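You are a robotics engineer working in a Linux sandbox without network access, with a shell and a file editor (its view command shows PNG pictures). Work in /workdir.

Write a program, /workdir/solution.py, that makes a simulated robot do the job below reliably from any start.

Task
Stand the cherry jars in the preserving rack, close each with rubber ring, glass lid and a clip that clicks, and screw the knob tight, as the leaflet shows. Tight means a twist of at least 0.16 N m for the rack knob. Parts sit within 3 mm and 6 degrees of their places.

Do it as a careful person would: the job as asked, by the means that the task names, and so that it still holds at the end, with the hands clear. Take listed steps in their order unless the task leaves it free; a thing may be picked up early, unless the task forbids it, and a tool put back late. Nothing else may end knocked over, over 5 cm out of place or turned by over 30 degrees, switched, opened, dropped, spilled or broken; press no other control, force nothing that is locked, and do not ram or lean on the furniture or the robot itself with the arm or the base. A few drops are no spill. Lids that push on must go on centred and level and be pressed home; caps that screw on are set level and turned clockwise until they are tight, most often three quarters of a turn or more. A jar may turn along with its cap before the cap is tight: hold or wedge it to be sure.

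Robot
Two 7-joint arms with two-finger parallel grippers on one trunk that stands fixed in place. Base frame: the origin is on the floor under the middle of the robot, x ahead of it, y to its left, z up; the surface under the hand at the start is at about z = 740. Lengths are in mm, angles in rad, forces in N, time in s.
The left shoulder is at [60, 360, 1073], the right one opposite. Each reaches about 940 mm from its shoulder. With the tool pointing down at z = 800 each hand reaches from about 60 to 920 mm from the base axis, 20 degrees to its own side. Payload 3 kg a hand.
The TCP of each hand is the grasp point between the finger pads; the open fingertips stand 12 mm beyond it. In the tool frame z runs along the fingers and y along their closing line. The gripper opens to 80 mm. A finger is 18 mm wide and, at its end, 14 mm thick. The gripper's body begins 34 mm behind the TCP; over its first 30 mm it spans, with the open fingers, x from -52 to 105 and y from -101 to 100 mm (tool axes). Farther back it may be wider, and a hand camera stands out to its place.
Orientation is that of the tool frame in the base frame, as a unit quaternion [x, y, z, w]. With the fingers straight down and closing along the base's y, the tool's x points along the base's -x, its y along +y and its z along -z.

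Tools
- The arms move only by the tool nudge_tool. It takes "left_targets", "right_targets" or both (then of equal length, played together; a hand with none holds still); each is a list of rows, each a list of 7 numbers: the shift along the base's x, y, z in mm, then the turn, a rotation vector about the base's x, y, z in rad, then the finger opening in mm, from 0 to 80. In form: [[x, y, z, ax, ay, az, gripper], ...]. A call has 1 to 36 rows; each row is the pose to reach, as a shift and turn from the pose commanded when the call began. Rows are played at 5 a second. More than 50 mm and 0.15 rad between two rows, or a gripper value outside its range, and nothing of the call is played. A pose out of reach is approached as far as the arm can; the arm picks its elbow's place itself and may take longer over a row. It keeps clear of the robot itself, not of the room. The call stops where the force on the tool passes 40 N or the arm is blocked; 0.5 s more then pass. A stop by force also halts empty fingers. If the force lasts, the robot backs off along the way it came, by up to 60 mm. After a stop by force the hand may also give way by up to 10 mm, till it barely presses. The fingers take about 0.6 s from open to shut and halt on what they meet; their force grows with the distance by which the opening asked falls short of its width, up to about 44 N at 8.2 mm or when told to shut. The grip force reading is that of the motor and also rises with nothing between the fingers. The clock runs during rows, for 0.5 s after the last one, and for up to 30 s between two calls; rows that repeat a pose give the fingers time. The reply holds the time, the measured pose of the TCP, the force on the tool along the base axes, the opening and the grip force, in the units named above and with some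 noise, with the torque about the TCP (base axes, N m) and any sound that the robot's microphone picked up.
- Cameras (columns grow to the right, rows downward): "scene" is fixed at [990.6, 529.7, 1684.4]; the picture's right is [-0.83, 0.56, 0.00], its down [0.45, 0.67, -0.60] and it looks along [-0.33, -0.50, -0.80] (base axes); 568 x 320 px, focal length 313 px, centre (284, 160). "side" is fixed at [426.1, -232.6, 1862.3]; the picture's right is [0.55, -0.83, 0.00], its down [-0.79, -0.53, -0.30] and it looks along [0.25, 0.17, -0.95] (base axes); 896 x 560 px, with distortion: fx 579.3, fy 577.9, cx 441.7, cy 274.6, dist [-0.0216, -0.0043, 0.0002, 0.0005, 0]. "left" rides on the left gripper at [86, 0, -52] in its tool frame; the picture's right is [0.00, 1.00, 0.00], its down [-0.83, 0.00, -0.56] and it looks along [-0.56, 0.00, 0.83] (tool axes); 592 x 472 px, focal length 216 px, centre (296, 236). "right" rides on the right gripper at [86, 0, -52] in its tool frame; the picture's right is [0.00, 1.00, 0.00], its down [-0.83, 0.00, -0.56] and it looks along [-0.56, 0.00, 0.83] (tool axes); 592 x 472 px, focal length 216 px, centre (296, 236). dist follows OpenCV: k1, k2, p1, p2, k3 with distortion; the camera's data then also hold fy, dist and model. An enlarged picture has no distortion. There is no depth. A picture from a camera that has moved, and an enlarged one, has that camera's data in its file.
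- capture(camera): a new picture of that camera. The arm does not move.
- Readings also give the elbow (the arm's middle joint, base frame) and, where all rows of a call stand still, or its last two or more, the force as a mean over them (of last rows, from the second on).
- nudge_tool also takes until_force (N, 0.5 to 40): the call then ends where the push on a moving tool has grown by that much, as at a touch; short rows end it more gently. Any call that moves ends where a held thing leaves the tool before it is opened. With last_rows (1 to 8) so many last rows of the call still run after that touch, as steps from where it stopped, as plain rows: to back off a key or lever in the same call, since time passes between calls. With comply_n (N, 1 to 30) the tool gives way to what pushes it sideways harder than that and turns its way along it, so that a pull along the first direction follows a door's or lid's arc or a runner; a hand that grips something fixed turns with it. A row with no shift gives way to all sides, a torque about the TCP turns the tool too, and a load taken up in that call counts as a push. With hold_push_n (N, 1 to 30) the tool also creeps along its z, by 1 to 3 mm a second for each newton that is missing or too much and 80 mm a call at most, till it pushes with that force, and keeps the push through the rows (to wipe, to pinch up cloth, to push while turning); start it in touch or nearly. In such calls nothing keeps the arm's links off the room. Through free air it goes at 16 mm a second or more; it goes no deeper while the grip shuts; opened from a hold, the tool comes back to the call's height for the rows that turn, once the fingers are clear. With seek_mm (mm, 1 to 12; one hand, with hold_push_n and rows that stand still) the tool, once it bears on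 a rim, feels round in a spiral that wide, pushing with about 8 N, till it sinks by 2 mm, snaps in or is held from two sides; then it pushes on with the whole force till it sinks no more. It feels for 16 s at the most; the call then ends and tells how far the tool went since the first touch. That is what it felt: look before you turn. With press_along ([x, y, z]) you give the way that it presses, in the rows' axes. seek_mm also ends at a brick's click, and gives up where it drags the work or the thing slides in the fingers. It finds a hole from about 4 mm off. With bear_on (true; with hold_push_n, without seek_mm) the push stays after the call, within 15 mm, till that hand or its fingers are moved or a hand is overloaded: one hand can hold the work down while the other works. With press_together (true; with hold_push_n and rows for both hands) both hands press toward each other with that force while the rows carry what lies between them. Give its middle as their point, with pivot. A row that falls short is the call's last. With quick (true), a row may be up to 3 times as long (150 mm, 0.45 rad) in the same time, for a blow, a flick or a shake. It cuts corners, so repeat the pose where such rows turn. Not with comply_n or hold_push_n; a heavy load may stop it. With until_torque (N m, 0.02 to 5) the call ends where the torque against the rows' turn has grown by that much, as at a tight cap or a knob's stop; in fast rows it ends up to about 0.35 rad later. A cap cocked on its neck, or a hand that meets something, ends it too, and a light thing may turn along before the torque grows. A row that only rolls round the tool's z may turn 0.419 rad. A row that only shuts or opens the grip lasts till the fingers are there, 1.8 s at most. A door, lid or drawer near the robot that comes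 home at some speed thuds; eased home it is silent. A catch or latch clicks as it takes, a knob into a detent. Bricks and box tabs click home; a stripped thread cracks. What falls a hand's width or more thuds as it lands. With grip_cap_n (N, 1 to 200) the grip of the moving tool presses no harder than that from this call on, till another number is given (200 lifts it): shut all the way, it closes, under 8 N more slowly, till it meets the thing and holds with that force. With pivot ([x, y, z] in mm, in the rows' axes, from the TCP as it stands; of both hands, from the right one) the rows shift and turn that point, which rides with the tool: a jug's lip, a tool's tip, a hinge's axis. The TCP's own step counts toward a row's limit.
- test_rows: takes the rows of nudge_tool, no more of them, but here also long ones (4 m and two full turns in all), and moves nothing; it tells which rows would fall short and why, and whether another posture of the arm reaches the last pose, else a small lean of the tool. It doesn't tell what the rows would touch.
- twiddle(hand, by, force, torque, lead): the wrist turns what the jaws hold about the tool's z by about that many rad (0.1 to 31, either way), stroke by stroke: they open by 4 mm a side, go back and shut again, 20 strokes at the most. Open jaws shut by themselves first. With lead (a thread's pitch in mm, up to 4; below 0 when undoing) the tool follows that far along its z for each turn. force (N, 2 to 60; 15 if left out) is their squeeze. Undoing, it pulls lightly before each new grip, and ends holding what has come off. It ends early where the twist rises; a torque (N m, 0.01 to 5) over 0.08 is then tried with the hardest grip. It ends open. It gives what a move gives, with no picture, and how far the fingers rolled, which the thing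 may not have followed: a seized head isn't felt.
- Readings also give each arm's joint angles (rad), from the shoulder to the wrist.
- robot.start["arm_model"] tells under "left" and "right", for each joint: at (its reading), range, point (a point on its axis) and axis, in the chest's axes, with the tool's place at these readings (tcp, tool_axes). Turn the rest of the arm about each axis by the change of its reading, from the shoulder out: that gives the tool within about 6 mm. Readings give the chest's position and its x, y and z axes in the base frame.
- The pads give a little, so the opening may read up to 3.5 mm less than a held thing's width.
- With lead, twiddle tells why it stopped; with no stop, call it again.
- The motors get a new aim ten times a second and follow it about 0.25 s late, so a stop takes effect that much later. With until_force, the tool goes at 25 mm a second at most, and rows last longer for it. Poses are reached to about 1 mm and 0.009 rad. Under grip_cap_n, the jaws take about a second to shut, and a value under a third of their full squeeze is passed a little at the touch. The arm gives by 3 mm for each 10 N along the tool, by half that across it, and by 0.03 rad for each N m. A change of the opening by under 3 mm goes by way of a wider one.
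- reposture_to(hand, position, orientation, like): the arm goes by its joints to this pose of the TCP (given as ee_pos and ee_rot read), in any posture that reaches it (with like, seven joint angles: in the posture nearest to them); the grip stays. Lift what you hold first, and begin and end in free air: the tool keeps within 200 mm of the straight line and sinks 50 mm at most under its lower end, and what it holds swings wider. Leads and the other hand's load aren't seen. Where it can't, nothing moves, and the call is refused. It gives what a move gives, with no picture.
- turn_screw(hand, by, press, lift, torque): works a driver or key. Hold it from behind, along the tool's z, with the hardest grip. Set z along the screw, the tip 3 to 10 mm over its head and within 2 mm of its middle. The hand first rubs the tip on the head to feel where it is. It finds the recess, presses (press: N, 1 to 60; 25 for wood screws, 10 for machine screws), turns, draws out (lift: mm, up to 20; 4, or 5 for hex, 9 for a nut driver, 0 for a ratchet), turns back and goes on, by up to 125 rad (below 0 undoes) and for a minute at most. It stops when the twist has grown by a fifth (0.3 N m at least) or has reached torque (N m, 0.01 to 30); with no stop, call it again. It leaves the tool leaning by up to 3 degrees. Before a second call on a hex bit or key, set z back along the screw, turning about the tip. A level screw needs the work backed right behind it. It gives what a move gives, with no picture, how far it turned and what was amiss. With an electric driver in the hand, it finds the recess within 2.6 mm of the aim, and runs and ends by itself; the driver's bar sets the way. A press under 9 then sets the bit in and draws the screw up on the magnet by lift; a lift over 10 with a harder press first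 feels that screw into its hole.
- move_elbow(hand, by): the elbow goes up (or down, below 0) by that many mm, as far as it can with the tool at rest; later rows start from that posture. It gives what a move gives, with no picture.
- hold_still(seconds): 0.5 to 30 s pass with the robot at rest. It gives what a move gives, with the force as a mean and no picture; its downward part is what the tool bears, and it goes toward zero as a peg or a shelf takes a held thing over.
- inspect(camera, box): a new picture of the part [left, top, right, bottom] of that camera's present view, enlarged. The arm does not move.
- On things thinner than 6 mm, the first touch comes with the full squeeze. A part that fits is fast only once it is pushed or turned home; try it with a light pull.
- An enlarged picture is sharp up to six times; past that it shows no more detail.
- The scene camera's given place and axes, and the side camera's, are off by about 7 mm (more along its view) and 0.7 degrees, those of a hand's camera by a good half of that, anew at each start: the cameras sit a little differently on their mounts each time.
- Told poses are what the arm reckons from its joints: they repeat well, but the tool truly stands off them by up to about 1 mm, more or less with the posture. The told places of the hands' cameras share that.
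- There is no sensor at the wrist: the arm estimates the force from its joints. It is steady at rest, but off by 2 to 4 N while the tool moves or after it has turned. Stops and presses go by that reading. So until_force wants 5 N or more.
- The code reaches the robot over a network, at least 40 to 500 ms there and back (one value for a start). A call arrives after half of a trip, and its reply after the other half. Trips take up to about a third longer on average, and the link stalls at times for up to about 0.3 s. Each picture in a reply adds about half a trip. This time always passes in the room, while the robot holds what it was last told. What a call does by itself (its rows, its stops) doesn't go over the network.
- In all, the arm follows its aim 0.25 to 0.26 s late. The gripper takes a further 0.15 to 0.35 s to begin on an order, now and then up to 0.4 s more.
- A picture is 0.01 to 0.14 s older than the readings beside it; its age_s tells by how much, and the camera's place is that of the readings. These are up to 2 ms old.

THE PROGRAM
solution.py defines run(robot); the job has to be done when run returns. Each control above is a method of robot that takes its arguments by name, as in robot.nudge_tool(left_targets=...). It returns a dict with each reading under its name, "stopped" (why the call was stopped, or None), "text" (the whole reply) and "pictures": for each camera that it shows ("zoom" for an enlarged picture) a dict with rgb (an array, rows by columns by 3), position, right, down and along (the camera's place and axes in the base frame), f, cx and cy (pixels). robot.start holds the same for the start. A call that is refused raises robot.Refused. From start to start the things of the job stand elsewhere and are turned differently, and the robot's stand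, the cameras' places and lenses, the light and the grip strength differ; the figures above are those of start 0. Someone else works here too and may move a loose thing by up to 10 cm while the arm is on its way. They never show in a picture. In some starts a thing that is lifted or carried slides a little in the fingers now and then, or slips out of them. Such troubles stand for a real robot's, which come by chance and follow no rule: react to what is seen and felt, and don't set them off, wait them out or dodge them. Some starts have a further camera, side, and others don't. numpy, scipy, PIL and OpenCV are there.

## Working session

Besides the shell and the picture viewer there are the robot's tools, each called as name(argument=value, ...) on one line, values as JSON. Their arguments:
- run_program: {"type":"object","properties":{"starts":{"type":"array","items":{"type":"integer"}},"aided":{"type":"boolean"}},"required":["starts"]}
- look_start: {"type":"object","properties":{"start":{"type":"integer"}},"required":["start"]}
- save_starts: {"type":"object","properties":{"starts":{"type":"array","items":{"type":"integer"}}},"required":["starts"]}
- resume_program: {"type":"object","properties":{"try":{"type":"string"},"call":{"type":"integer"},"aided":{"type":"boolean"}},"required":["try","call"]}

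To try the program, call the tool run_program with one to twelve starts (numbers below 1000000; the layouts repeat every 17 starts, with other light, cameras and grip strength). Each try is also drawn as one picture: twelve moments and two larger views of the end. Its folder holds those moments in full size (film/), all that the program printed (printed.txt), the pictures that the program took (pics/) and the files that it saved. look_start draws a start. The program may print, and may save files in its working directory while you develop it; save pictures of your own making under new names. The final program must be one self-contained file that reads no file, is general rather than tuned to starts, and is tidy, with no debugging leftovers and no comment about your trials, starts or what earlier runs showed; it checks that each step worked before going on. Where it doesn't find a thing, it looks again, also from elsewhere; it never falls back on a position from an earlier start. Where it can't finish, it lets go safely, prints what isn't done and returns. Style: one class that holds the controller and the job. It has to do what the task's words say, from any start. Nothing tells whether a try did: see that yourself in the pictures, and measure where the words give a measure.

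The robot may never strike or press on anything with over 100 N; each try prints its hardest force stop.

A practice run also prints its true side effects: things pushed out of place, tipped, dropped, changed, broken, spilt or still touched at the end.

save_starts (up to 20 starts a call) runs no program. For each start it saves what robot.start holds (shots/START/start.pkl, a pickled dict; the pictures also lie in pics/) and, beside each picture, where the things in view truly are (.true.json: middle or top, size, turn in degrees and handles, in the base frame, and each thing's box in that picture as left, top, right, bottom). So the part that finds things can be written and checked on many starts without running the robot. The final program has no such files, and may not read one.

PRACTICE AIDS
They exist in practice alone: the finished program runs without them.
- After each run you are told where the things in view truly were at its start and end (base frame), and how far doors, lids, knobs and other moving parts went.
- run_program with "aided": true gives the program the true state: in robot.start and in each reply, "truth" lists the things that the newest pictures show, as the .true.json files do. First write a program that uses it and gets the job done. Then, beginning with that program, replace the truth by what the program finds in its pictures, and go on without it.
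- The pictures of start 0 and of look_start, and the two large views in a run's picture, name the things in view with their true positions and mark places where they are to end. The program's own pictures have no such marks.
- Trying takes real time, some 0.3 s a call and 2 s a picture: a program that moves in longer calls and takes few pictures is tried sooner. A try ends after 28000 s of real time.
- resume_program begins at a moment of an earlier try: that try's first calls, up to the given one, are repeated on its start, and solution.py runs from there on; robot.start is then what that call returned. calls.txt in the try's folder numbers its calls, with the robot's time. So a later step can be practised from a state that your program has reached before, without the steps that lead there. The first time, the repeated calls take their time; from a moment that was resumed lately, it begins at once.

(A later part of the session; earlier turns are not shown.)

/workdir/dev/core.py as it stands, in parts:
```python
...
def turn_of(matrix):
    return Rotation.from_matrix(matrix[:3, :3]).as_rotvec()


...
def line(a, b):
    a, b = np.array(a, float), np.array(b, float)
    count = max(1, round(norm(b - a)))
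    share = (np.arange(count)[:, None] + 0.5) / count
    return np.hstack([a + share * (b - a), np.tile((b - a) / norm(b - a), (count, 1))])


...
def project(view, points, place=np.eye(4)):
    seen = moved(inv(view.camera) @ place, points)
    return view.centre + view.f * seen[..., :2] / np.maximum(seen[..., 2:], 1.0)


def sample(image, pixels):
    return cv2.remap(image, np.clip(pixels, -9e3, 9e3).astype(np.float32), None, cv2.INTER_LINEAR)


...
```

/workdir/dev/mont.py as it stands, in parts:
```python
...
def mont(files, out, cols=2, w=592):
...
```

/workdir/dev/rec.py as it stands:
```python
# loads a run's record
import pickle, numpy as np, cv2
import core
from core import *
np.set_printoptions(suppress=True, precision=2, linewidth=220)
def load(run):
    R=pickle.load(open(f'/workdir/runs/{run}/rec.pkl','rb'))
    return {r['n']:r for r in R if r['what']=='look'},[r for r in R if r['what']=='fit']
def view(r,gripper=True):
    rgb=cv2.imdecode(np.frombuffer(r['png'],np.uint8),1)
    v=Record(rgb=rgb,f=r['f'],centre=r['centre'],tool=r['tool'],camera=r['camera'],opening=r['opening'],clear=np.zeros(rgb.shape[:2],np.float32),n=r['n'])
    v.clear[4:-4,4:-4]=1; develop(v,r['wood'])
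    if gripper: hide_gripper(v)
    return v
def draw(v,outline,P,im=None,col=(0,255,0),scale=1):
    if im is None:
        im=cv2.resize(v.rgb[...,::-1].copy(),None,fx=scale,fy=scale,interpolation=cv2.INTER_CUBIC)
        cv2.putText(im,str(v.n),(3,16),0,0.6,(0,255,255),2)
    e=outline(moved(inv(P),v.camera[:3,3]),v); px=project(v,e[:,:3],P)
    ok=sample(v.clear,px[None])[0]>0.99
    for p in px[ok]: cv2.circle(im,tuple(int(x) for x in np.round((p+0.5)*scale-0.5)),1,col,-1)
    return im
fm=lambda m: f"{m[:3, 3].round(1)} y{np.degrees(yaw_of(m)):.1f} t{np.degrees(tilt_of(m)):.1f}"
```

```bash
cd /workdir/runs; c(){ sed 's/[lefrigh]*t joints allow.*\]//; s/the commanded pose.*//' | cut -c1-${1:-200}; }; echo S1; sed -n '/^pick right rack/,/^put_on/p' 011_start1/log.txt | head -32| c;  grep -B14 'SETBACK 111' 011_start1/log.txt | c; echo S9;  grep -B3 'SETBACK 98' 011_start9/log.txt | c;  grep -B9 'SETBACK 142' 011_start9/log.txt | c; grep '^    142' 011_start9/log.txt; echo S14; grep -B8 -A1 '^    134 ' 011_start14/log.txt | c; echo S16;  grep -B8 -A1 '^    194 ' 011_start16/log.txt | c; echo S13;  grep -B8 'SETBACK 370' 011_start13/log.txt | c
```

```text
S1
pick right rack [802.4 -70.6 740. ] y23.4 t0.0 [802.1 -70.7 864.8] y20.0 t6.9
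    30 nudge 64.6 l [449.8, 560.3, 1149.8] F [0.2, -1.3, 0.1] w 69.5 0.0  
    31 nudge 68.5 r [802.0, -70.6, 917.9] F [0.0, -2.1, 1.8] w 39.8 0.0  
    32 nudge 69.4 r [801.8, -70.6, 914.0] F [0.3, 0.1, 1.3] w 39.8 0.1  
  fit pick rack_outline [33] q0.68 [803.9 -70.5 740. ] y23.5 t0.0 d [ 1.41 -0.49 -0.02] [ 0.   -0.    0.11]
  colour rack 0.89
    34 nudge 71.0 r [803.4, -70.2, 913.7] F [0.7, 0.1, -0.3] w 39.8 0.0  
    35 nudge 72.0 r [804.2, -70.7, 902.6] F [-0.4, -0.2, 0.0] w 39.8 0.1  
    36 nudge 74.3 r [803.5, -70.4, 864.8] F [-0.4, 0.7, 0.2] w 39.8 0.0  
    37 nudge 75.7 r [803.5, -70.7, 864.5] F [-0.2, 0.3, 0.1] w 9.9 39.1  
set_down [ 753.7 -105.1  864.8] y20.0 t6.9
    39 nudge 77.3 r [803.6, -71.0, 870.3] F [0.4, 1.2, -14.1] w 9.9 38.9  
    40 nudge 80.5 r [753.1, -104.6, 878.2] F [0.0, -0.5, -12.1] w 9.9 39.0  
    41 nudge 82.9 r [753.3, -104.7, 864.8] F [-0.3, 1.5, -9.8] w 9.9 39.3  
    42 nudge 84.3 r [753.5, -104.5, 864.0] F [1.0, 0.3, 1.3] w 19.9 0.0  
    43 nudge 85.4 r [753.2, -104.6, 918.7] F [-0.9, -0.5, 0.3] w 19.9 0.1  
pick right jar [641.7 127.9 740. ] y0.0 t0.0 [641.7 127.9 798. ] y70.0 t0.0
    44 nudge 88.2 r [641.7, 128.0, 917.5] F [-0.6, -0.7, 2.2] w 70.3 0.1  
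    45 nudge 91.8 r [642.1, 127.5, 846.9] F [0.2, 0.3, 0.4] w 70.3 0.0  
  fit pick jar_outline [46] q0.52 [644.7 128.1 739.8] y-0.0 t0.0 d [ 3.    0.25 -0.25] [-0.  0. -0.]
  colour jar 0.46
    47 nudge 93.4 r [644.7, 128.2, 847.0] F [-0.9, -0.1, -0.4] w 70.3 0.2  
    48 nudge 94.3 r [644.6, 128.4, 836.1] F [-0.1, 0.0, 0.6] w 70.3 0.1  
    49 nudge 96.7 r [644.3, 128.0, 798.3] F [-0.2, 2.3, -1.0] w 70.3 0.1  
    50 nudge 98.5 r [644.3, 128.0, 798.3] F [-0.4, 1.9, -1.2] w 51.8 27.5  
put_on jar 3
check_seated jar 1
    102 nudge 195.7 l [692.6, -81.0, 851.4] F [-1.2, 1.4, 1.4] w 61.6 0.1  
  fit check_seated jar_outline [103] q0.48 [693.8 -81.2 743.9] y113.1 t0.0 d [-0.45 -0.74 -0.12] [ 0. -0. -0.]
fetch jar
pick left jar [908.2 294.9 740. ] y0.0 t0.0 [906.6 294.9 799.6] y-0.0 t19.5
    104 nudge 199.6 l [692.6, -81.0, 916.3] F [-0.4, 2.9, 1.7] w 69.8 0.1  
    105 nudge 202.3 l [906.1, 295.3, 918.8] F [-1.7, 3.7, 2.0] w 69.8 0.0  
    106 nudge 205.9 l [906.4, 294.9, 848.9] F [1.1, -1.3, -0.9] w 69.8 0.1  
  fit pick jar_outline [107] q0.48 [906.8 297.7 740. ] y-0.0 t0.0 d [-1.44  2.77  0.01] [ 0.  0. -0.]
  colour jar 0.52
    108 nudge 207.4 l [905.5, 297.6, 849.2] F [2.0, -2.8, -1.0] w 69.8 0.1  
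    109 nudge 208.3 l [905.1, 297.2, 837.8] F [0.9, -0.9, -1.8] w 69.8 0.0  
    110 nudge 210.7 l [904.7, 297.8, 799.2] F [0.2, -0.5, 1.7] w 69.8 0.0  
    111 nudge 212.3 l [904.8, 297.5, 799.3] F [0.2, -0.7, 1.1] w 54.9 27.5  
SETBACK 111 the fingers did not close on the jar
S9
    96 nudge 228.0 l [869.5, 134.1, 838.0] F [0.3, -0.2, -0.4] w 69.7 0.0  
    97 nudge 230.8 l [869.3, 134.2, 799.7] F [-1.6, -0.4, 0.7] w 69.7 0.0  
    98 nudge 233.1 l [869.1, 133.8, 799.8] F [-1.4, -0.5, -0.1] w 54.7 25.9  
SETBACK 98 the fingers did not close on the jar
fetch lid
pick right lid [ 832.7 -177.2  740. ] y0.0 t0.0 [ 831.2 -174.5  755.6] y-60.0 t19.5
    137 nudge 353.4 r [831.1, -174.4, 919.0] F [1.1, -0.3, 0.7] w 69.7 0.1  
    138 nudge 360.2 r [831.2, -174.2, 780.1] F [-1.0, -0.4, 0.0] w 69.7 0.0  
  fit pick lid_outline [139] q0.69 [ 833.7 -179.6  738.8] y-0.0 t0.0 d [ 0.98 -2.48 -1.16] [ 0.  0. -0.]
  colour lid 0.83
    140 nudge 362.8 r [832.3, -177.0, 780.0] F [-1.4, -0.2, 1.5] w 69.7 0.1  
    141 nudge 364.1 r [833.7, -175.2, 773.3] F [-1.3, -1.5, -0.1] w 69.7 0.0   the right forearm leant on something, up to 14 N
    142 nudge 365.8 r [837.5, -172.1, 774.2] F [0.7, 0.6, 0.9] w 69.7 0.0 stopped in row 4 (right hand): the arm was blocked; 
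SETBACK 142 the hand was stopped: stopped in row 4 (right hand): the arm was blocked; 
    142 nudge 365.8 r [837.5, -172.1, 774.2] F [0.7, 0.6, 0.9] w 69.7 0.0 stopped in row 4 (right hand): the arm was blocked; the commanded pose is now the measured one right joints allow a turn about the tool's z of: [0.698, -5.411] the right forearm leant on something, up to 39 N hardest press of base, trunk or arm so far: 39 N stops so far: 1
S14
    127 nudge 253.2 l [449.9, 560.6, 1150.2] F [1.7, 1.7, -2.3] w 61.8 0.1  
    128 nudge 255.4 r [371.0, -381.2, 917.1] F [-4.3, -2.8, 1.7] w 60.6 0.0  
    129 nudge 261.5 r [371.1, -382.0, 784.3] F [0.9, -0.4, -1.6] w 60.6 0.0  
  fit pick ring_outline [130] q0.57 [ 367.9 -381.4  756.4] y-0.0 t0.0 d [-3.31  0.45  0.41] [ 0.  0. -0.]
  colour ring 0.93
    131 nudge 263.1 r [368.4, -381.3, 784.3] F [1.3, -0.7, -2.4] w 60.6 0.0  
    132 nudge 264.2 r [368.0, -381.6, 774.0] F [1.0, -1.7, -2.7] w 60.6 0.1  
    133 nudge 265.4 r [367.8, -381.2, 768.1] F [-0.2, -0.2, 3.0] w 60.6 0.4  
    134 nudge 266.7 r [367.7, -381.2, 767.6] F [0.2, 1.9, 3.2] w 54.2 15.0 stopped in row 1 (right hand): the force on the tool passed its limit at 40 N (the readings are from after the stop); 
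put_on ring 3
S16
    187 nudge 339.8 r [621.1, -97.0, 916.8] F [-1.3, -0.5, 1.2] w 61.1 0.1  
    188 nudge 341.5 r [553.3, -283.7, 917.0] F [-0.1, -0.1, 2.6] w 61.1 0.0  
    189 nudge 347.6 r [553.3, -283.7, 785.4] F [-0.4, -0.2, 0.0] w 61.1 0.0  
  fit pick ring_outline [190] q0.59 [ 550.8 -282.3  756.9] y0.0 t0.0 d [-2.78  1.15  0.94] [-0.  0.  0.]
  colour ring 0.98
    191 nudge 348.9 r [551.2, -281.7, 785.5] F [-0.3, -0.5, 0.2] w 61.1 0.0  
    192 nudge 350.0 r [550.8, -282.1, 773.3] F [-0.6, 0.0, -0.8] w 61.1 0.1  
    193 nudge 351.2 r [551.2, -282.0, 768.3] F [0.1, 1.4, 3.1] w 61.1 0.0  
    194 nudge 352.3 r [551.2, -282.2, 768.2] F [0.8, 0.2, 1.4] w 55.8 1.5 stopped in row 1 (right hand): the force on the tool passed its limit at 40 N (the readings are from after the stop); 
put_on ring 1
S13
fetch knob
pick right knob [814.1 -75.4 740. ] y-0.0 t0.0 [813.8 -75.7 771.8] y45.0 t6.9
    366 nudge 631.7 l [627.2, -60.0, 916.6] F [-0.1, -1.5, -3.5] w 27.8 0.1  
    367 nudge 635.9 l [449.7, 560.0, 1149.8] F [0.0, -1.8, -2.9] w 27.8 0.0  
    368 nudge 640.5 r [813.4, -76.2, 918.0] F [-1.4, 0.2, -1.0] w 52.5 0.1  
    369 nudge 646.3 r [814.0, -75.3, 809.4] F [1.5, 0.3, -0.1] w 52.5 0.2  
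  fit pick knob_outline [370] q0.62 [816.3 -74.8 737.9] y11.8 t0.0 d [ 2.18  0.64 -2.11] [ 0.    0.   11.82]
  colour knob 0.82
SETBACK 370 there is no room to grip the knob
```

```bash
cd /workdir/dev; cat > s2.py <<'E'
from rec import *; from mont import mont; import sys
ims=[]; cache={}
for a in sys.argv[2:]:
    run,n=a.split(':'); n=int(n)
    if run not in cache: cache={run:load(run.replace('/','_start'))}
    L,F=cache[run]
    v=view(L[n]); f=[f for f in F if f['n']==[n]]
    im=draw(v,getattr(core,f[0]['outline']),f[0]['found']) if f and hasattr(core,f[0]['outline']) else draw(v,lambda e,v:np.zeros((1,6)),np.eye(4))
    cv2.putText(im,run,(3,36),0,0.6,(0,255,255),2); ims.append(im)
mont(ims,'m.png',int(sys.argv[1]),min(592,1500//int(sys.argv[1])))
E
python3 s2.py 3 011/14:130 011/14:135 011/16:190 011/16:195 011/1:107 011/13:370; ls ../runs/011_start9/film
```

```text
00_0s.png
01_23s.png
02_46s.png
03_101s.png
04_129s.png
05_166s.png
06_224s.png
07_302s.png
08_392s.png
09_502s.png
10_642s.png
11_772s.png
```

View /workdir/dev/m.png

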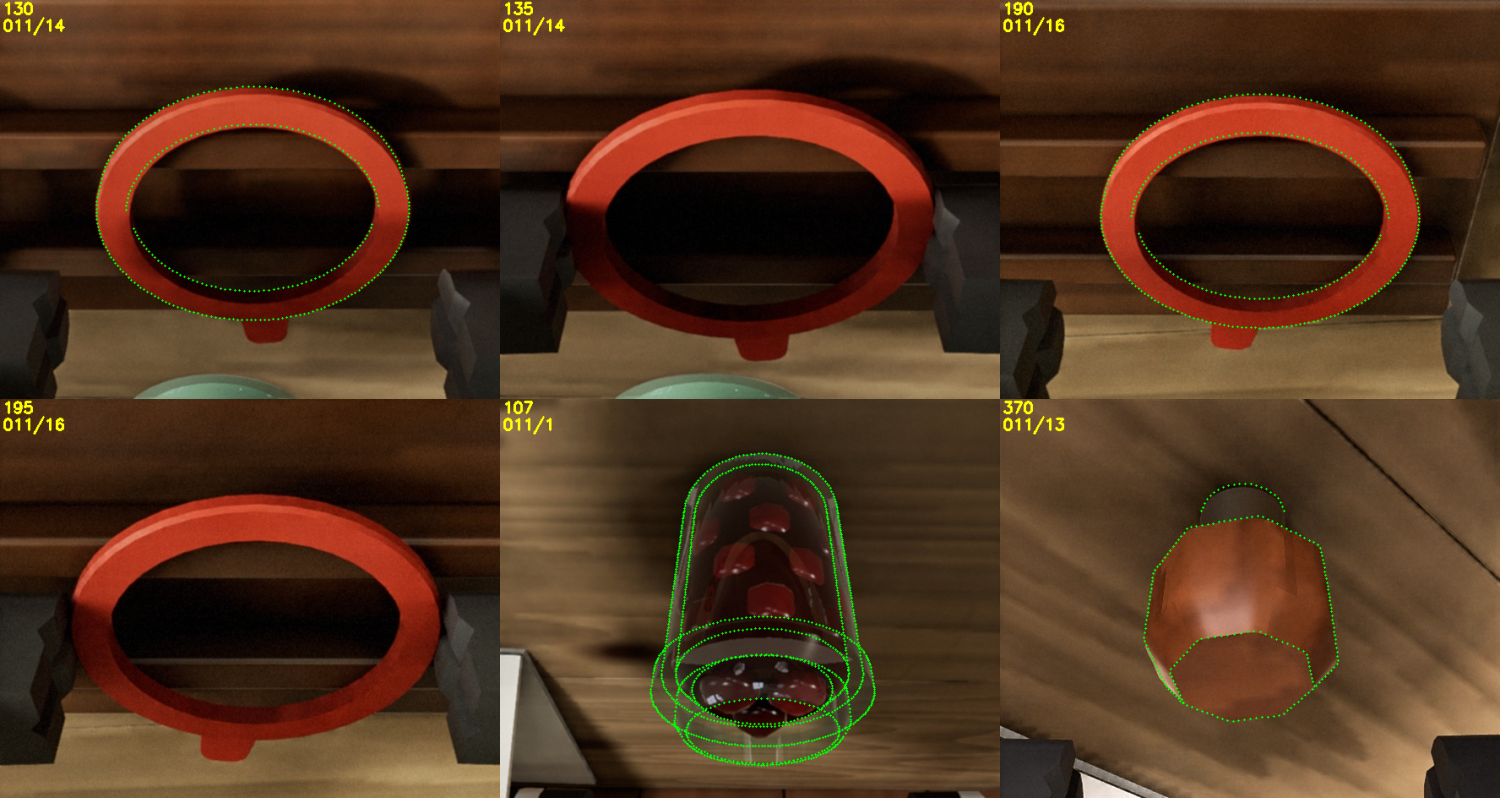

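```bash
cd /workdir/dev; cat > r1.py <<'E'
from rec import *; from mont import mont
ims=[]
for run,n,c in (('011_start14',130,(369.5,-381)),('011_start16',190,(552.5,-282)),('010_start3',151,(418,-284))):
    L,F=load(run); v=view(L[n])
    x,y=np.meshgrid(np.arange(-50,50,.2),np.arange(-50,50,.2),indexing='ij')
    im=sample(v.rgb,project(v,np.dstack([x+c[0],y+c[1],x*0+756])))[...,::-1].copy()
    im=np.clip((im/255.)**0.6*255,0,255).astype(np.uint8)
    for k in range(-40,50,10): cv2.line(im,(0,250+5*k),(25,250+5*k),(0,255,255)); cv2.putText(im,str(k),(28,255+5*k),0,.4,(0,255,255))
    ims.append(im)
mont(ims,'m.png',3,500)
E
python3 r1.py
```

```text
(no output)
```

View /workdir/dev/m.png

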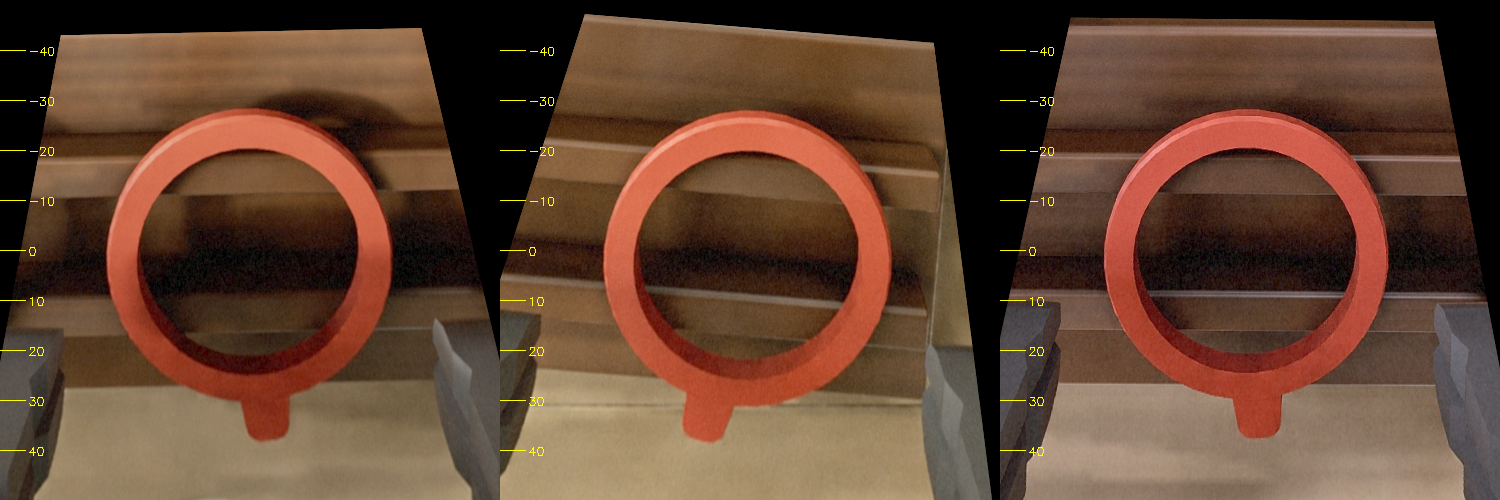

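```bash
cd /workdir/dev; cat > st.py <<'E'
# statistics of the fits in some runs
from rec import *; import sys, glob, collections, os
S=collections.defaultdict(list)
for run in sorted(os.path.basename(p) for a in sys.argv[1:] for p in glob.glob(f'/workdir/runs/{a}_start*')):
    L,F=load(run)
    for f in F:
        if f['stack'][-1] in ('survey',): continue
        d=inv(f['place'])@f['found']; key=(f['stack'][-1],f['outline'][:-8],'wide' if f['stack'][-1]=='measure_load' and f['spread'][2]>2 else '')
        S[key].append((f['q'],*d[:3,3],*np.degrees(turn_of(d)),f"{run[9:]}:{f['n'][0]}"))
for k in sorted(S):
    a=np.array([r[:-1] for r in S[k]]); low=sorted(S[k])[:3]
    print(*k,len(a),'q med %.2f'%np.median(a[:,0]),'low',[(round(r[0],2),r[-1]) for r in low],'\n      mean',a[:,1:].mean(0),'sd',a[:,1:].std(0),'max',np.abs(a[:,1:]).max(0).round(1))
E
python3 st.py 010 011; grep -h -B1 -A0 'slid\|slip\|left the\|heard' ../runs/011*/log.txt | grep -o 'heard.*\|slid.*\|slip.*' | sort | uniq -c
```

```text
calibrate finger  36 q med 0.76 low [(0.56, '14:8'), (0.59, '9:14'), (0.62, '14:8')] 
      mean [-0.96 -0.17  0.9   0.04 -0.   -0.  ] sd [2.25 1.26 3.16 0.11 0.01 0.09] max [6.7 3.3 9.7 0.4 0.  0.3]
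check_seated clip  20 q med 0.53 low [(0.48, '14:332'), (0.49, '16:346'), (0.5, '14:372')] 
      mean [-0.04 -0.36 -0.51 -0.   -0.    0.01] sd [0.54 0.6  0.31 0.   0.   0.15] max [1.  1.2 1.  0.  0.  0.3]
check_seated jar  33 q med 0.50 low [(0.44, '9:90'), (0.46, '16:125'), (0.46, '16:70')] 
      mean [-0.06 -0.25 -0.43  0.    0.    0.  ] sd [0.35 0.48 0.3  0.   0.   0.  ] max [0.9 1.5 1.  0.  0.  0. ]
check_seated knob  4 q med 0.58 low [(0.54, '2:406'), (0.58, '16:445'), (0.59, '14:414')] 
      mean [ 0.44  0.62 -1.23 -0.    0.   -4.62] sd [0.89 0.33 0.25 0.   0.   8.09] max [ 1.7  1.   1.6  0.   0.  14.4]
check_seated lid  23 q med 0.73 low [(0.65, '3:227'), (0.67, '16:251'), (0.68, '13:229')] 
      mean [ 0.13 -0.5  -1.04  0.    0.   -0.  ] sd [0.62 0.46 0.45 0.   0.   0.  ] max [2.  1.4 1.8 0.  0.  0. ]
check_seated ring  24 q med 0.58 low [(0.45, '17:149'), (0.55, '3:187'), (0.55, '2:167')] 
      mean [ 0.24  0.29 -0.01  0.    0.   -0.  ] sd [0.35 0.52 0.54 0.   0.   0.  ] max [1.  1.4 1.  0.  0.  0. ]
find_seat jar  24 q med 0.52 low [(0.47, '14:180'), (0.47, '16:140'), (0.48, '14:160')] 
      mean [-0.05 -0.15 -0.76 -0.    0.    0.  ] sd [1.09 0.73 0.38 0.   0.   0.  ] max [2.5 2.3 1.6 0.  0.  0. ]
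find_seat lid  20 q med 0.69 low [(0.62, '2:342'), (0.64, '16:381'), (0.66, '16:361')] 
      mean [-0.03  0.05 -0.63 -0.    0.    0.  ] sd [1.4  0.84 0.24 0.   0.   0.  ] max [3.5 1.9 1.2 0.  0.  0. ]
find_seat rack  33 q med 0.56 low [(0.5, '14:59'), (0.52, '1:97'), (0.52, '14:79')] 
      mean [ 0.04  0.04 -0.72 -0.   -0.    0.02] sd [1.07 0.86 0.31 0.   0.   0.48] max [2.8 2.4 1.3 0.  0.  1.9]
find_seat ring  24 q med 0.56 low [(0.43, '17:203'), (0.49, '3:221'), (0.51, '13:203')] 
      mean [-0.15 -0.06  0.98 -0.    0.   -0.  ] sd [1.88 0.44 0.41 0.   0.   0.  ] max [5.  0.9 1.9 0.  0.  0. ]
find_seat stud  4 q med 0.49 low [(0.45, '14:406'), (0.47, '16:437'), (0.5, '3:382')] 
      mean [ 0.71  0.77 -0.45  0.   -0.   -0.  ] sd [0.8  0.86 0.06 0.   0.   0.  ] max [1.6 1.9 0.5 0.  0.  0. ]
measure_load clip  24 q med 0.47 low [(0.2, '2:360'), (0.2, '13:342'), (0.25, '14:41')] 
      mean [ 0.    0.25 -0.41 -0.05  0.01  0.13] sd [0.25 0.63 0.31 0.08 0.05 0.3 ] max [0.5 1.4 0.9 0.2 0.1 0.9]
measure_load clip wide 24 q med 0.45 low [(0.21, '2:360'), (0.23, '13:342'), (0.27, '14:41')] 
      mean [-0.    0.36 -3.74 -0.41 -0.    0.  ] sd [0.62 6.35 2.44 6.27 0.11 0.41] max [ 1.1 19.4  8.9 19.2  0.2  1. ]
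measure_load jar  34 q med 0.47 low [(0.38, '16:102'), (0.42, '16:118'), (0.42, '1:96')] 
      mean [-0.03  0.23 -0.38  0.21  0.05  0.03] sd [0.2  0.32 0.39 0.18 0.08 0.05] max [0.5 0.8 1.3 0.7 0.2 0.2]
measure_load jar wide 34 q med 0.46 low [(0.33, '13:101'), (0.36, '17:41'), (0.38, '3:41')] 
      mean [-0.01 -0.52 -1.06  0.49  0.03  0.01] sd [0.28 1.85 2.31 1.61 0.09 0.05] max [1.  6.9 8.4 6.1 0.2 0.1]
measure_load knob  4 q med 0.46 low [(0.29, '14:405'), (0.46, '2:397'), (0.46, '16:436')] 
      mean [ 0.03  0.45 -0.84 -0.19 -0.02 -0.02] sd [0.15 0.38 0.29 0.12 0.02 0.05] max [0.2 0.8 1.2 0.3 0.1 0.1]
measure_load knob wide 4 q med 0.61 low [(0.6, '14:405'), (0.61, '2:397'), (0.61, '16:436')] 
      mean [-0.02 -1.23 -2.15 -0.26  0.04  0.06] sd [0.13 1.05 0.42 0.26 0.03 0.06] max [0.2 2.6 2.8 0.7 0.1 0.2]
measure_load lid  26 q med 0.77 low [(0.28, '17:248'), (0.35, '17:209'), (0.5, '17:229')] 
      mean [ 0.02  0.04 -0.55  0.39  0.02 -0.  ] sd [0.05 0.49 0.38 0.27 0.03 0.02] max [0.2 1.7 1.2 1.  0.1 0. ]
measure_load lid wide 26 q med 0.80 low [(0.75, '16:284'), (0.75, '14:304'), (0.76, '16:244')] 
      mean [ 0.01 -0.03 -0.88  0.65  0.04 -0.  ] sd [0.05 0.27 1.04 1.11 0.05 0.02] max [0.2 0.9 5.4 6.1 0.2 0.1]
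measure_load ring  24 q med 0.68 low [(0.46, '16:159'), (0.47, '17:162'), (0.49, '17:182')] 
      mean [ 0.03 -0.85  0.21  0.12  0.03  0.  ] sd [0.14 0.63 0.34 0.17 0.24 0.01] max [0.4 2.2 0.7 0.4 0.6 0. ]
measure_load ring wide 24 q med 0.69 low [(0.53, '17:162'), (0.55, '17:121'), (0.56, '14:139')] 
      mean [-0.01 -0.65  0.39  0.18  0.09  0.  ] sd [0.15 0.57 0.58 0.23 0.28 0.02] max [0.4 1.8 1.5 0.7 0.6 0. ]
pick clip  24 q med 0.53 low [(0.47, '14:336'), (0.48, '14:356'), (0.48, '14:316')] 
      mean [ 0.8  -0.26 -0.63 -0.    0.   -0.15] sd [2.18 2.13 0.29 0.   0.   1.2 ] max [5.9 7.  1.2 0.  0.  3.9]
pick jar  53 q med 0.48 low [(0.22, '2:32'), (0.28, '3:92'), (0.45, '9:274')] 
      mean [ 1.15  0.97 -0.22  0.    0.   -0.  ] sd [2.93 2.37 0.35 0.   0.   0.  ] max [12.1 11.6  1.   0.   0.   0. ]
pick knob  13 q med 0.61 low [(0.51, '2:388'), (0.57, '3:372'), (0.59, '13:496')] 
      mean [ 1.65  0.76 -1.93  0.    0.    9.07] sd [1.37 0.59 0.35 0.   0.   8.84] max [ 2.8  2.2  2.4  0.   0.  20.4]
pick lid  26 q med 0.75 low [(0.69, '9:139'), (0.72, '2:211'), (0.72, '3:231')] 
      mean [-0.28  0.47 -0.84 -0.    0.    0.  ] sd [2.09 0.99 0.42 0.   0.   0.  ] max [4.  2.6 1.6 0.  0.  0. ]
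pick rack  1 q med 0.68 low [(0.68, '1:33')] 
      mean [ 1.41 -0.49 -0.02  0.   -0.    0.11] sd [0. 0. 0. 0. 0. 0.] max [1.4 0.5 0.  0.  0.  0.1]
pick ring  26 q med 0.57 low [(0.52, '2:131'), (0.53, '2:171'), (0.53, '14:190')] 
      mean [-1.78  0.56  0.22  0.    0.   -0.  ] sd [1.95 0.82 0.45 0.   0.   0.  ] max [5.2 2.1 1.1 0.  0.  0. ]
      8 heard: snap
      4 heard: snap stops so far: 1, the hardest at 40 N
      4 heard: snap stops so far: 2, the hardest at 40 N
```

```bash
cd /workdir/dev; grep -h 'fit measure_load' ../runs/011_start17/log.txt | cut -c19-140 | sed -n '9,22p'; echo; grep -h 'fit measure_load clip' ../runs/011_start{2,13,14}/log.txt | cut -c19-140;  grep -h 'fit measure_load knob' ../runs/011_start*/log.txt | cut -c19-140; python3 s2.py 4 011/17:245 011/17:248 011/17:206 011/17:209 011/2:357 011/2:360 011/13:339 011/13:342 011/14:38 011/14:41 011/14:402 011/14:405
```

```text
 ring_outline [121] q0.55 [745.5  55.  875.9] y88.4 t0.6 d [-0.36 -0.99  0.29] [0.07 0.57 0.02]
 ring_outline [121] q0.55 [745.3  55.  876. ] y88.4 t0.5 d [-0.36 -0.86  0.4 ] [0.19 0.56 0.01]
 ring_outline [142] q0.69 [743.8 -36.4 874.6] y88.7 t0.1 d [ 0.01 -1.22 -0.08] [0.03 0.01 0.03]
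 ring_outline [142] q0.72 [744.4 -36.4 874.3] y88.7 t0.4 d [ 0.02 -1.78 -0.45] [-0.3   0.04  0.02]
 ring_outline [162] q0.47 [655.4  57.7 874.7] y88.3 t0.5 d [ 0.09 -2.21  0.02] [0.36 0.28 0.02]
 ring_outline [162] q0.53 [654.4  57.3 875.6] y88.2 t0.9 d [-0.3  -1.26  0.87] [ 0.65  0.6  -0.03]
 ring_outline [182] q0.49 [652.  -35.5 875.3] y88.4 t0.3 d [ 0.18 -1.53  0.41] [ 0.05 -0.03  0.  ]
 ring_outline [182] q0.62 [650.9 -35.8 876.4] y88.4 t0.8 d [-0.21 -0.49  1.47] [-0.07  0.53 -0.  ]
 lid_outline [202] q0.79 [743.  -37.7 874.8] y88.6 t0.4 d [-0.03  0.13 -0.54] [ 0.3   0.04 -0.04]
 lid_outline [202] q0.81 [743.2 -37.7 874.6] y88.6 t0.3 d [-0.05 -0.1  -0.71] [0.11 0.04 0.01]
 lid_outline [209] q0.35 [748.5 -36.9 875.4] y88.6 t0.2 d [ 0.16 -1.72  0.29] [0.23 0.02 0.02]
 lid_outline [209] q0.76 [746.2 -37.1 874.9] y88.6 t6.0 d [-0.04  0.5  -0.14] [6.07 0.21 0.01]
 lid_outline [229] q0.50 [651.6  56.9 874.5] y88.3 t0.2 d [-0.01  0.79 -0.55] [-0.22  0.04  0.  ]
 lid_outline [229] q0.82 [652.7  56.9 873. ] y88.2 t0.4 d [ 0.   -0.29 -2.03] [ 0.14  0.04 -0.01]

 clip_outline [301] q0.49 [504.4 -47.1 879.6] y77.8 t0.4 d [-0.11  0.37 -0.72] [-0.12  0.06  0.34]
 clip_outline [301] q0.45 [506.3 -46.9 878.6] y77.8 t1.6 d [ 0.5  -1.44 -1.68] [-1.42 -0.19  0.32]
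 clip_outline [321] q0.48 [ 484.4 -135.1  880.3] y76.9 t0.1 d [-0.18  0.31 -0.9 ] [-0.11  0.02 -0.18]
 clip_outline [321] q0.50 [ 487.1 -135.1  879.2] y77.1 t1.7 d [ 0.44 -2.26 -2.04] [-1.82 -0.13  0.04]
 clip_outline [341] q0.47 [414.3 -25.3 880.5] y77.8 t0.2 d [-0.02  0.04 -0.67] [-0.12  0.03  0.3 ]
 clip_outline [341] q0.44 [419.2 -26.2 879.9] y77.8 t6.3 d [ 0.15 -4.92 -1.24] [-6.39  0.02  0.22]
 clip_outline [360] q0.20 [629.3  34.8 904.5] y70.1 t0.4 d [ 0.26 -0.21  0.  ] [-0.07 -0.04  0.26]
 clip_outline [360] q0.21 [610.8  40.9 895.5] y70.2 t18.9 d [-0.42 19.36 -8.92] [19.23  0.04  0.33]
 clip_outline [377] q0.51 [ 393.2 -112.8  880.5] y78.0 t0.2 d [ 0.44  0.89 -0.01] [ 0.05 -0.01  0.9 ]
 clip_outline [377] q0.49 [ 395.4 -112.7  879.6] y77.2 t0.9 d [ 1.1  -1.3  -0.91] [-0.77 -0.12  0.08]
 clip_outline [283] q0.47 [720.3  30.3 880.7] y88.0 t0.2 d [-0.08  0.59 -0.38] [ 0.02  0.05 -0.  ]
 clip_outline [283] q0.46 [723.1  31.1 879.3] y87.9 t1.7 d [ 0.79 -2.18 -1.79] [-1.48 -0.13 -0.14]
 clip_outline [303] q0.44 [715.6 -62.8 881. ] y87.8 t0.2 d [-0.    0.96 -0.67] [-0.13 -0.03 -0.16]
 clip_outline [303] q0.44 [718.2 -62.2 879.6] y87.6 t1.3 d [ 0.75 -1.62 -2.09] [-1.22 -0.14 -0.33]
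 clip_outline [323] q0.49 [628.6  32.8 880.3] y88.0 t0.2 d [ 0.1   0.4  -0.63] [-0.11 -0.    0.01]
 clip_outline [323] q0.40 [621.1  33.4 875.4] y87.0 t0.2 d [ 0.47  7.97 -5.45] [ 0.09 -0.1  -1.04]
 clip_outline [342] q0.20 [534.7 108.3 905.4] y90.4 t0.3 d [0.42 0.07 0.08] [ 0.01 -0.05  0.51]
 clip_outline [342] q0.23 [532.4 108.7 898.2] y89.7 t5.6 d [ 0.91  2.35 -7.09] [-5.59 -0.11 -0.24]
 clip_outline [358] q0.49 [624.3 -59.9 880.2] y87.8 t0.1 d [ 0.12  1.24 -0.64] [-0.07 -0.02 -0.11]
 clip_outline [358] q0.40 [618.4 -60.1 875.1] y88.4 t2.2 d [-0.33  7.22 -5.75] [-2.17  0.04  0.43]
 clip_outline [41] q0.25 [384.5 -63.9 905. ] y150.1 t0.3 d [-0.11  1.38 -0.24] [-0.11 -0.01 -0.13]
 clip_outline [41] q0.27 [379.  -71.5 897.6] y151.0 t3.2 d [ 0.88 10.71 -7.65] [ 3.09 -0.08  0.77]
 clip_outline [325] q0.45 [589.3 -11.7 880.3] y104.8 t0.1 d [-0.28  0.37 -0.74] [-0.08  0.06  0.2 ]
 clip_outline [325] q0.49 [592.1 -11.8 879. ] y104.5 t1.3 d [-1.1  -2.3  -2.05] [-1.25  0.17 -0.02]
 clip_outline [345] q0.48 [566.6  79.  880.6] y105.3 t0.2 d [-0.28 -0.36 -0.31] [-0.06  0.09  0.4 ]
 clip_outline [345] q0.48 [569.8  79.  879.4] y105.3 t1.8 d [-1.11 -3.42 -1.48] [-1.93  0.21  0.35]
 clip_outline [365] q0.41 [500.5 -33.1 880. ] y104.5 t0.2 d [ 0.23  0.75 -0.5 ] [ 0.   -0.06 -0.13]
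 clip_outline [365] q0.46 [507.9 -31.8 878.3] y104.8 t7.0 d [-0.39 -6.78 -2.23] [-6.81  0.06  0.18]
 clip_outline [385] q0.45 [479.2  55.6 880.5] y104.7 t0.2 d [-0.45  0.33 -0.65] [-0.09  0.08  0.1 ]
 clip_outline [385] q0.47 [485.4  57.  879.3] y104.9 t7.1 d [-0.62 -6.03 -1.77] [-7.17  0.1   0.25]
 knob_outline [405] q0.29 [532.   23.6 911.5] y14.6 t0.1 d [-0.1   0.5  -0.44] [-0.13 -0.    0.02]
 knob_outline [405] q0.60 [532.8  20.5 909.2] y14.6 t0.6 d [-0.19 -2.65 -2.76] [-0.71  0.02  0.04]
 knob_outline [436] q0.46 [666.1 -51.8 911.8] y90.2 t0.2 d [-0.14  0.67 -0.74] [-0.03 -0.06  0.03]
 knob_outline [436] q0.61 [667.2 -51.7 910.8] y90.2 t0.2 d [-0.11 -0.48 -1.73] [-0.12  0.06  0.02]
 knob_outline [397] q0.46 [448.7 -80.7 910.5] y167.1 t0.4 d [ 0.23 -0.18 -1.22] [-0.26  0.   -0.04]
 knob_outline [397] q0.61 [449.2 -79.1 909.4] y167.3 t0.3 d [ 0.1  -1.79 -2.32] [-0.13  0.07  0.17]Traceback (most recent call last):
  File "/workdir/dev/s2.py", line 7, in <module>
    v=view(L[n]); f=[f for f in F if f['n']==[n]]
           ~^^^
KeyError: 206
```

View /workdir/dev/m.png

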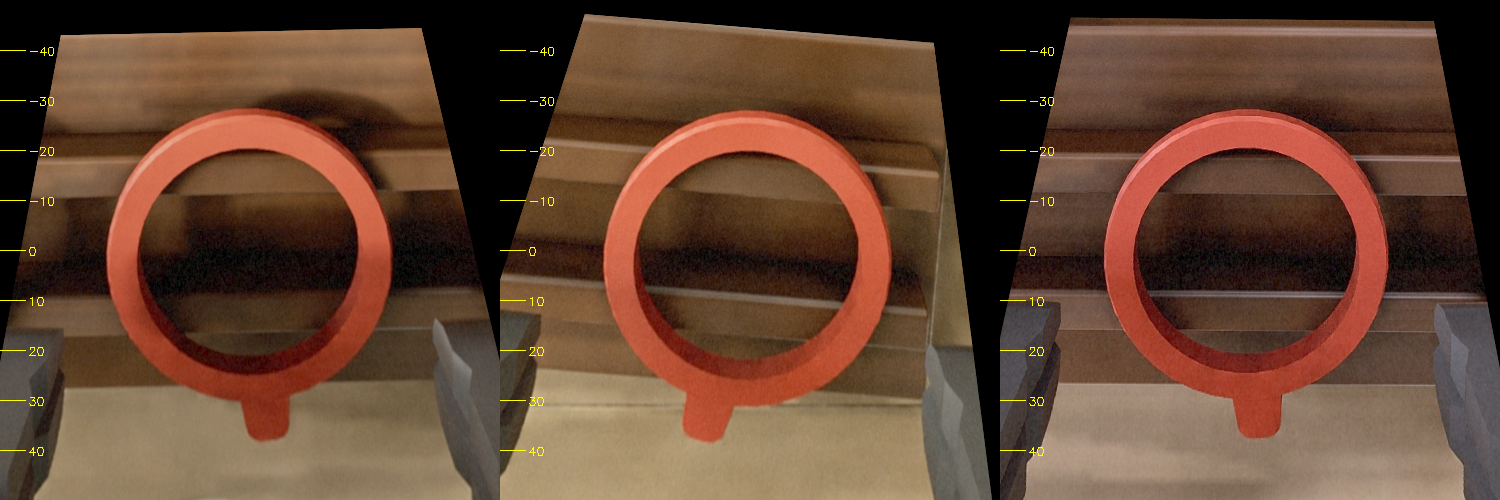

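```bash
cd /workdir/dev; c(){ sed 's/[lefrigh]*t joints allow.*\]//; s/the commanded pose.*//; s/stopped in row/stop/; s/(.* hand): the force on the tool changed by as much as was asked/touch/' | cut -c1-${1:-170}; }; awk '/^pick right lid/{f=1} f' ../runs/011_start17/log.txt | head -92 | c; python3 s2.py 4 011/17:198 011/17:202 011/17:209 011/17:216 011/17:229 011/17:248 011/2:360 011/14:405
```

```text
pick right lid [ 668.7 -482.5  740. ] y-0.0 t0.0 [ 668.7 -482.5  754. ] y-10.0 t0.0
    190 nudge 371.8 r [650.6, -35.3, 918.0] F [-0.1, 0.5, -0.1] w 70.0 0.1  
    191 nudge 374.7 r [668.4, -482.8, 916.9] F [0.3, -0.3, 0.8] w 70.0 0.0  
    192 nudge 381.2 r [668.9, -482.3, 778.1] F [-0.2, -1.8, -1.2] w 70.0 0.1  
  fit pick lid_outline [193] q0.83 [ 665.8 -481.6  739.5] y0.0 t0.0 d [-2.91  0.91 -0.47] [-0.  0.  0.]
  colour lid 0.97
    194 nudge 383.1 r [666.4, -481.2, 777.9] F [-0.4, -0.4, -1.6] w 70.0 0.0  
    195 nudge 384.3 r [665.7, -482.0, 767.3] F [1.2, 0.4, -0.1] w 70.0 0.1  
    196 nudge 385.8 r [665.8, -482.1, 754.3] F [-1.2, 0.2, -0.4] w 70.0 0.0  
    197 nudge 387.9 r [665.7, -482.1, 754.2] F [-1.3, -0.8, -0.5] w 55.2 22.4  
put_on lid 3
    199 nudge 390.5 r [665.6, -481.6, 919.5] F [-1.6, 0.3, -1.8] w 55.2 21.9  
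    200 nudge 394.2 r [743.0, -37.4, 918.6] F [-0.8, -1.4, -1.2] w 55.2 22.2  
    201 nudge 396.3 r [743.3, -37.7, 889.6] F [-2.0, -0.1, 2.1] w 55.2 22.0  
measure_load
  fit measure_load lid_outline [202] q0.79 [743.  -37.7 874.8] y88.6 t0.4 d [-0.03  0.13 -0.54] [ 0.3   0.04 -0.04]
  fit measure_load lid_outline [202] q0.81 [743.2 -37.7 874.6] y88.6 t0.3 d [-0.05 -0.1  -0.71] [0.11 0.04 0.01]
find_seat lid 3
  fit find_seat ring_outline [203] q0.43 [746.9 -36.9 816.6] y-1.5 t0.0 d [3.79 0.9  0.64] [ 0. -0.  0.]
    204 nudge 400.3 r [746.9, -37.1, 853.6] F [2.8, -0.1, 0.5] w 55.2 22.2  
    205 nudge 401.6 r [747.2, -36.8, 844.7] F [-1.3, 1.6, -3.8] w 55.2 22.5  
    206 nudge 403.7 r [747.0, -36.5, 836.8] F [1.4, 0.5, 0.5] w 55.2 21.9 stop 7 touch; 
    207 nudge 404.9 r [746.8, -36.3, 851.5] F [-0.8, 1.0, 1.1] w 55.2 21.6  
    208 nudge 407.3 r [746.9, -37.2, 889.6] F [0.5, -1.6, -2.0] w 55.2 21.7  
measure_load
  fit measure_load lid_outline [209] q0.35 [748.5 -36.9 875.4] y88.6 t0.2 d [ 0.16 -1.72  0.29] [0.23 0.02 0.02]
  fit measure_load lid_outline [209] q0.76 [746.2 -37.1 874.9] y88.6 t6.0 d [-0.04  0.5  -0.14] [6.07 0.21 0.01]
find_seat lid 3
  fit find_seat ring_outline [210] q0.63 [741.9 -37.  817.4] y-1.5 t0.0 d [-5.03 -0.23  1.39] [ 0.  0. -0.]
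    211 nudge 411.3 r [741.2, -36.9, 853.7] F [-0.7, -0.2, 1.2] w 55.2 21.9  
    212 nudge 412.6 r [741.1, -37.1, 844.9] F [1.9, 1.0, -1.4] w 55.2 21.7  
    213 nudge 414.8 r [741.0, -37.0, 833.1] F [-0.1, 0.4, 3.5] w 55.2 22.2  
    214 nudge 416.3 r [741.0, -37.0, 830.9] F [-0.1, 0.3, 0.5] w 65.2 0.1  
check_seated lid 3
    215 nudge 417.7 r [741.2, -37.0, 858.8] F [0.3, 0.8, -0.4] w 65.2 0.1  
  fit check_seated lid_outline [216] q0.76 [741.9 -37.1 818.1] y88.5 t0.0 d [-0.1  -0.06 -0.88] [ 0.  0. -0.]
pick right lid [ 690.6 -305.4  740. ] y0.0 t0.0 [ 690.6 -305.4  754. ] y-0.0 t0.0
    217 nudge 419.7 r [740.9, -36.9, 917.4] F [0.5, 0.0, -1.2] w 70.2 0.0  
    218 nudge 422.0 r [689.9, -305.6, 917.6] F [1.2, -1.0, 1.6] w 70.2 0.1  
    219 nudge 428.6 r [690.3, -305.5, 777.9] F [-2.0, 1.0, -0.6] w 70.2 0.1  
  fit pick lid_outline [220] q0.85 [ 688.  -305.2  739.5] y0.0 t0.0 d [-2.62  0.18 -0.51] [-0.  0.  0.]
  colour lid 0.97
    221 nudge 430.4 r [687.5, -305.3, 777.7] F [-1.8, 0.2, -0.9] w 70.2 0.1  
    222 nudge 431.6 r [688.0, -305.1, 766.8] F [-1.6, 1.6, -0.1] w 70.2 0.0  
    223 nudge 433.1 r [688.5, -305.4, 754.3] F [1.7, 0.7, -0.2] w 70.2 0.1  
    224 nudge 435.2 r [688.4, -305.4, 754.3] F [2.3, 0.6, 0.4] w 54.8 22.0  
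put_on lid 1
    226 nudge 437.8 r [687.9, -305.5, 919.6] F [0.6, -1.8, -0.7] w 54.8 21.8  
    227 nudge 441.1 r [652.9, 57.9, 919.2] F [0.6, 0.1, -1.6] w 54.7 21.6  
    228 nudge 443.3 r [653.3, 56.9, 889.2] F [2.6, -0.4, -0.3] w 54.7 21.3  
measure_load
  fit measure_load lid_outline [229] q0.50 [651.6  56.9 874.5] y88.3 t0.2 d [-0.01  0.79 -0.55] [-0.22  0.04  0.  ]
  fit measure_load lid_outline [229] q0.82 [652.7  56.9 873. ] y88.2 t0.4 d [ 0.   -0.29 -2.03] [ 0.14  0.04 -0.01]
find_seat lid 1
  fit find_seat ring_outline [230] q0.59 [651.7  57.7 817.2] y-1.5 t0.0 d [-0.75  0.28  1.18] [-0.  0. -0.]
    231 nudge 447.1 r [651.4, 57.6, 855.7] F [-1.4, 0.3, -0.5] w 54.7 21.4  
    232 nudge 448.5 r [651.8, 57.5, 846.0] F [-0.5, -0.5, -0.8] w 54.7 21.7  
    233 nudge 450.6 r [651.9, 57.4, 834.5] F [-1.8, -0.7, 5.0] w 54.7 22.0  
    234 nudge 452.6 r [651.9, 57.3, 834.5] F [-0.7, 0.4, 1.2] w 64.7 0.0  
check_seated lid 1
    235 nudge 453.9 r [651.9, 57.5, 859.8] F [1.1, -0.6, 0.4] w 64.7 0.0  
  fit check_seated lid_outline [236] q0.74 [651.3  57.5 818.6] y88.2 t0.0 d [-0.18  0.45 -0.43] [-0.  0.  0.]
fetch lid
pick right lid [ 850.5 -319.1  740. ] y0.0 t0.0 [ 849.6 -319.1  754.8] y-0.0 t6.9
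    237 nudge 456.1 r [651.8, 57.8, 917.0] F [-0.3, 0.1, 0.5] w 69.7 0.1  
    238 nudge 459.2 r [849.9, -318.9, 918.0] F [0.0, -0.4, 1.2] w 69.7 0.1  
    239 nudge 465.8 r [849.4, -318.7, 778.7] F [-0.4, 0.9, 0.0] w 69.7 0.1  
  fit pick lid_outline [240] q0.83 [ 846.5 -318.9  739.3] y-0.0 t0.0 d [-3.98  0.2  -0.66] [-0.  0. -0.]
  colour lid 0.96
    241 nudge 467.6 r [845.6, -318.9, 778.8] F [0.6, 1.0, -0.3] w 69.7 0.1  
    242 nudge 468.7 r [845.7, -318.9, 767.3] F [-0.1, -0.5, -1.3] w 69.7 0.1  
    243 nudge 470.3 r [845.7, -318.8, 754.6] F [0.6, 1.4, 0.1] w 69.7 0.1  
    244 nudge 472.4 r [845.7, -318.7, 754.7] F [0.2, 1.0, 0.3] w 54.8 21.9  
set_down [ 813.1 -312.   754.8] y-0.0 t6.9
    246 nudge 474.9 r [845.4, -318.8, 919.7] F [0.9, 0.4, 1.3] w 54.5 21.1  
    247 nudge 476.1 r [812.7, -312.4, 919.7] F [-0.5, 1.0, 0.3] w 54.5 20.9  
measure_load
  fit measure_load lid_outline [248] q0.28 [ 812.3 -312.4  904.3] y89.8 t0.4 d [ 0.15  1.27 -0.38] [-0.12 -0.03  0.03]
  fit measure_load lid_outline [248] q0.82 [ 813.3 -312.6  899.3] y89.7 t0.5 d [-0.03  0.26 -5.39] [ 0.74  0.13 -0.06]
    249 nudge 483.8 r [812.8, -311.9, 775.2] F [1.3, 1.2, -0.2] w 54.5 20.7  
    250 nudge 486.7 r [813.3, -312.1, 759.3] F [-1.1, 0.2, 4.9] w 54.5 20.8  
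    251 nudge 488.3 r [813.2, -312.3, 756.8] F [0.1, -1.1, 0.9] w 64.3 0.0  
    252 nudge 490.4 r [813.3, -312.6, 917.0] F [-0.3, 0.5, -1.2] w 64.3 0.1  
pick right lid [ 814.1 -312.1  740. ] y-0.2 t0.0 [ 814.1 -312.1  754. ] y-0.0 t0.0
    253 nudge 491.8 r [814.7, -312.1, 916.6] F [-0.3, -1.1, -1.2] w 70.4 0.1  
    254 nudge 498.4 r [814.0, -311.9, 777.7] F [2.0, 0.4, 0.7] w 70.4 0.0  
  fit pick lid_outline [255] q0.83 [ 814.2 -312.   739.4] y-0.2 t0.0 d [ 0.11  0.08 -0.56] [-0.  0. -0.]
  colour lid 0.97
    256 nudge 500.2 r [814.0, -311.9, 777.7] F [1.9, 0.1, 0.6] w 70.4 0.1  
    257 nudge 501.4 r [814.0, -311.8, 767.1] F [-0.6, 0.4, 1.1] w 70.4 0.0  
    258 nudge 502.9 r [814.0, -311.8, 753.8] F [1.7, 0.2, -2.5] w 70.4 0.1  
    259 nudge 505.0 r [814.0, -311.8, 753.8] F [2.0, 0.9, -1.7] w 54.5 21.7  
```

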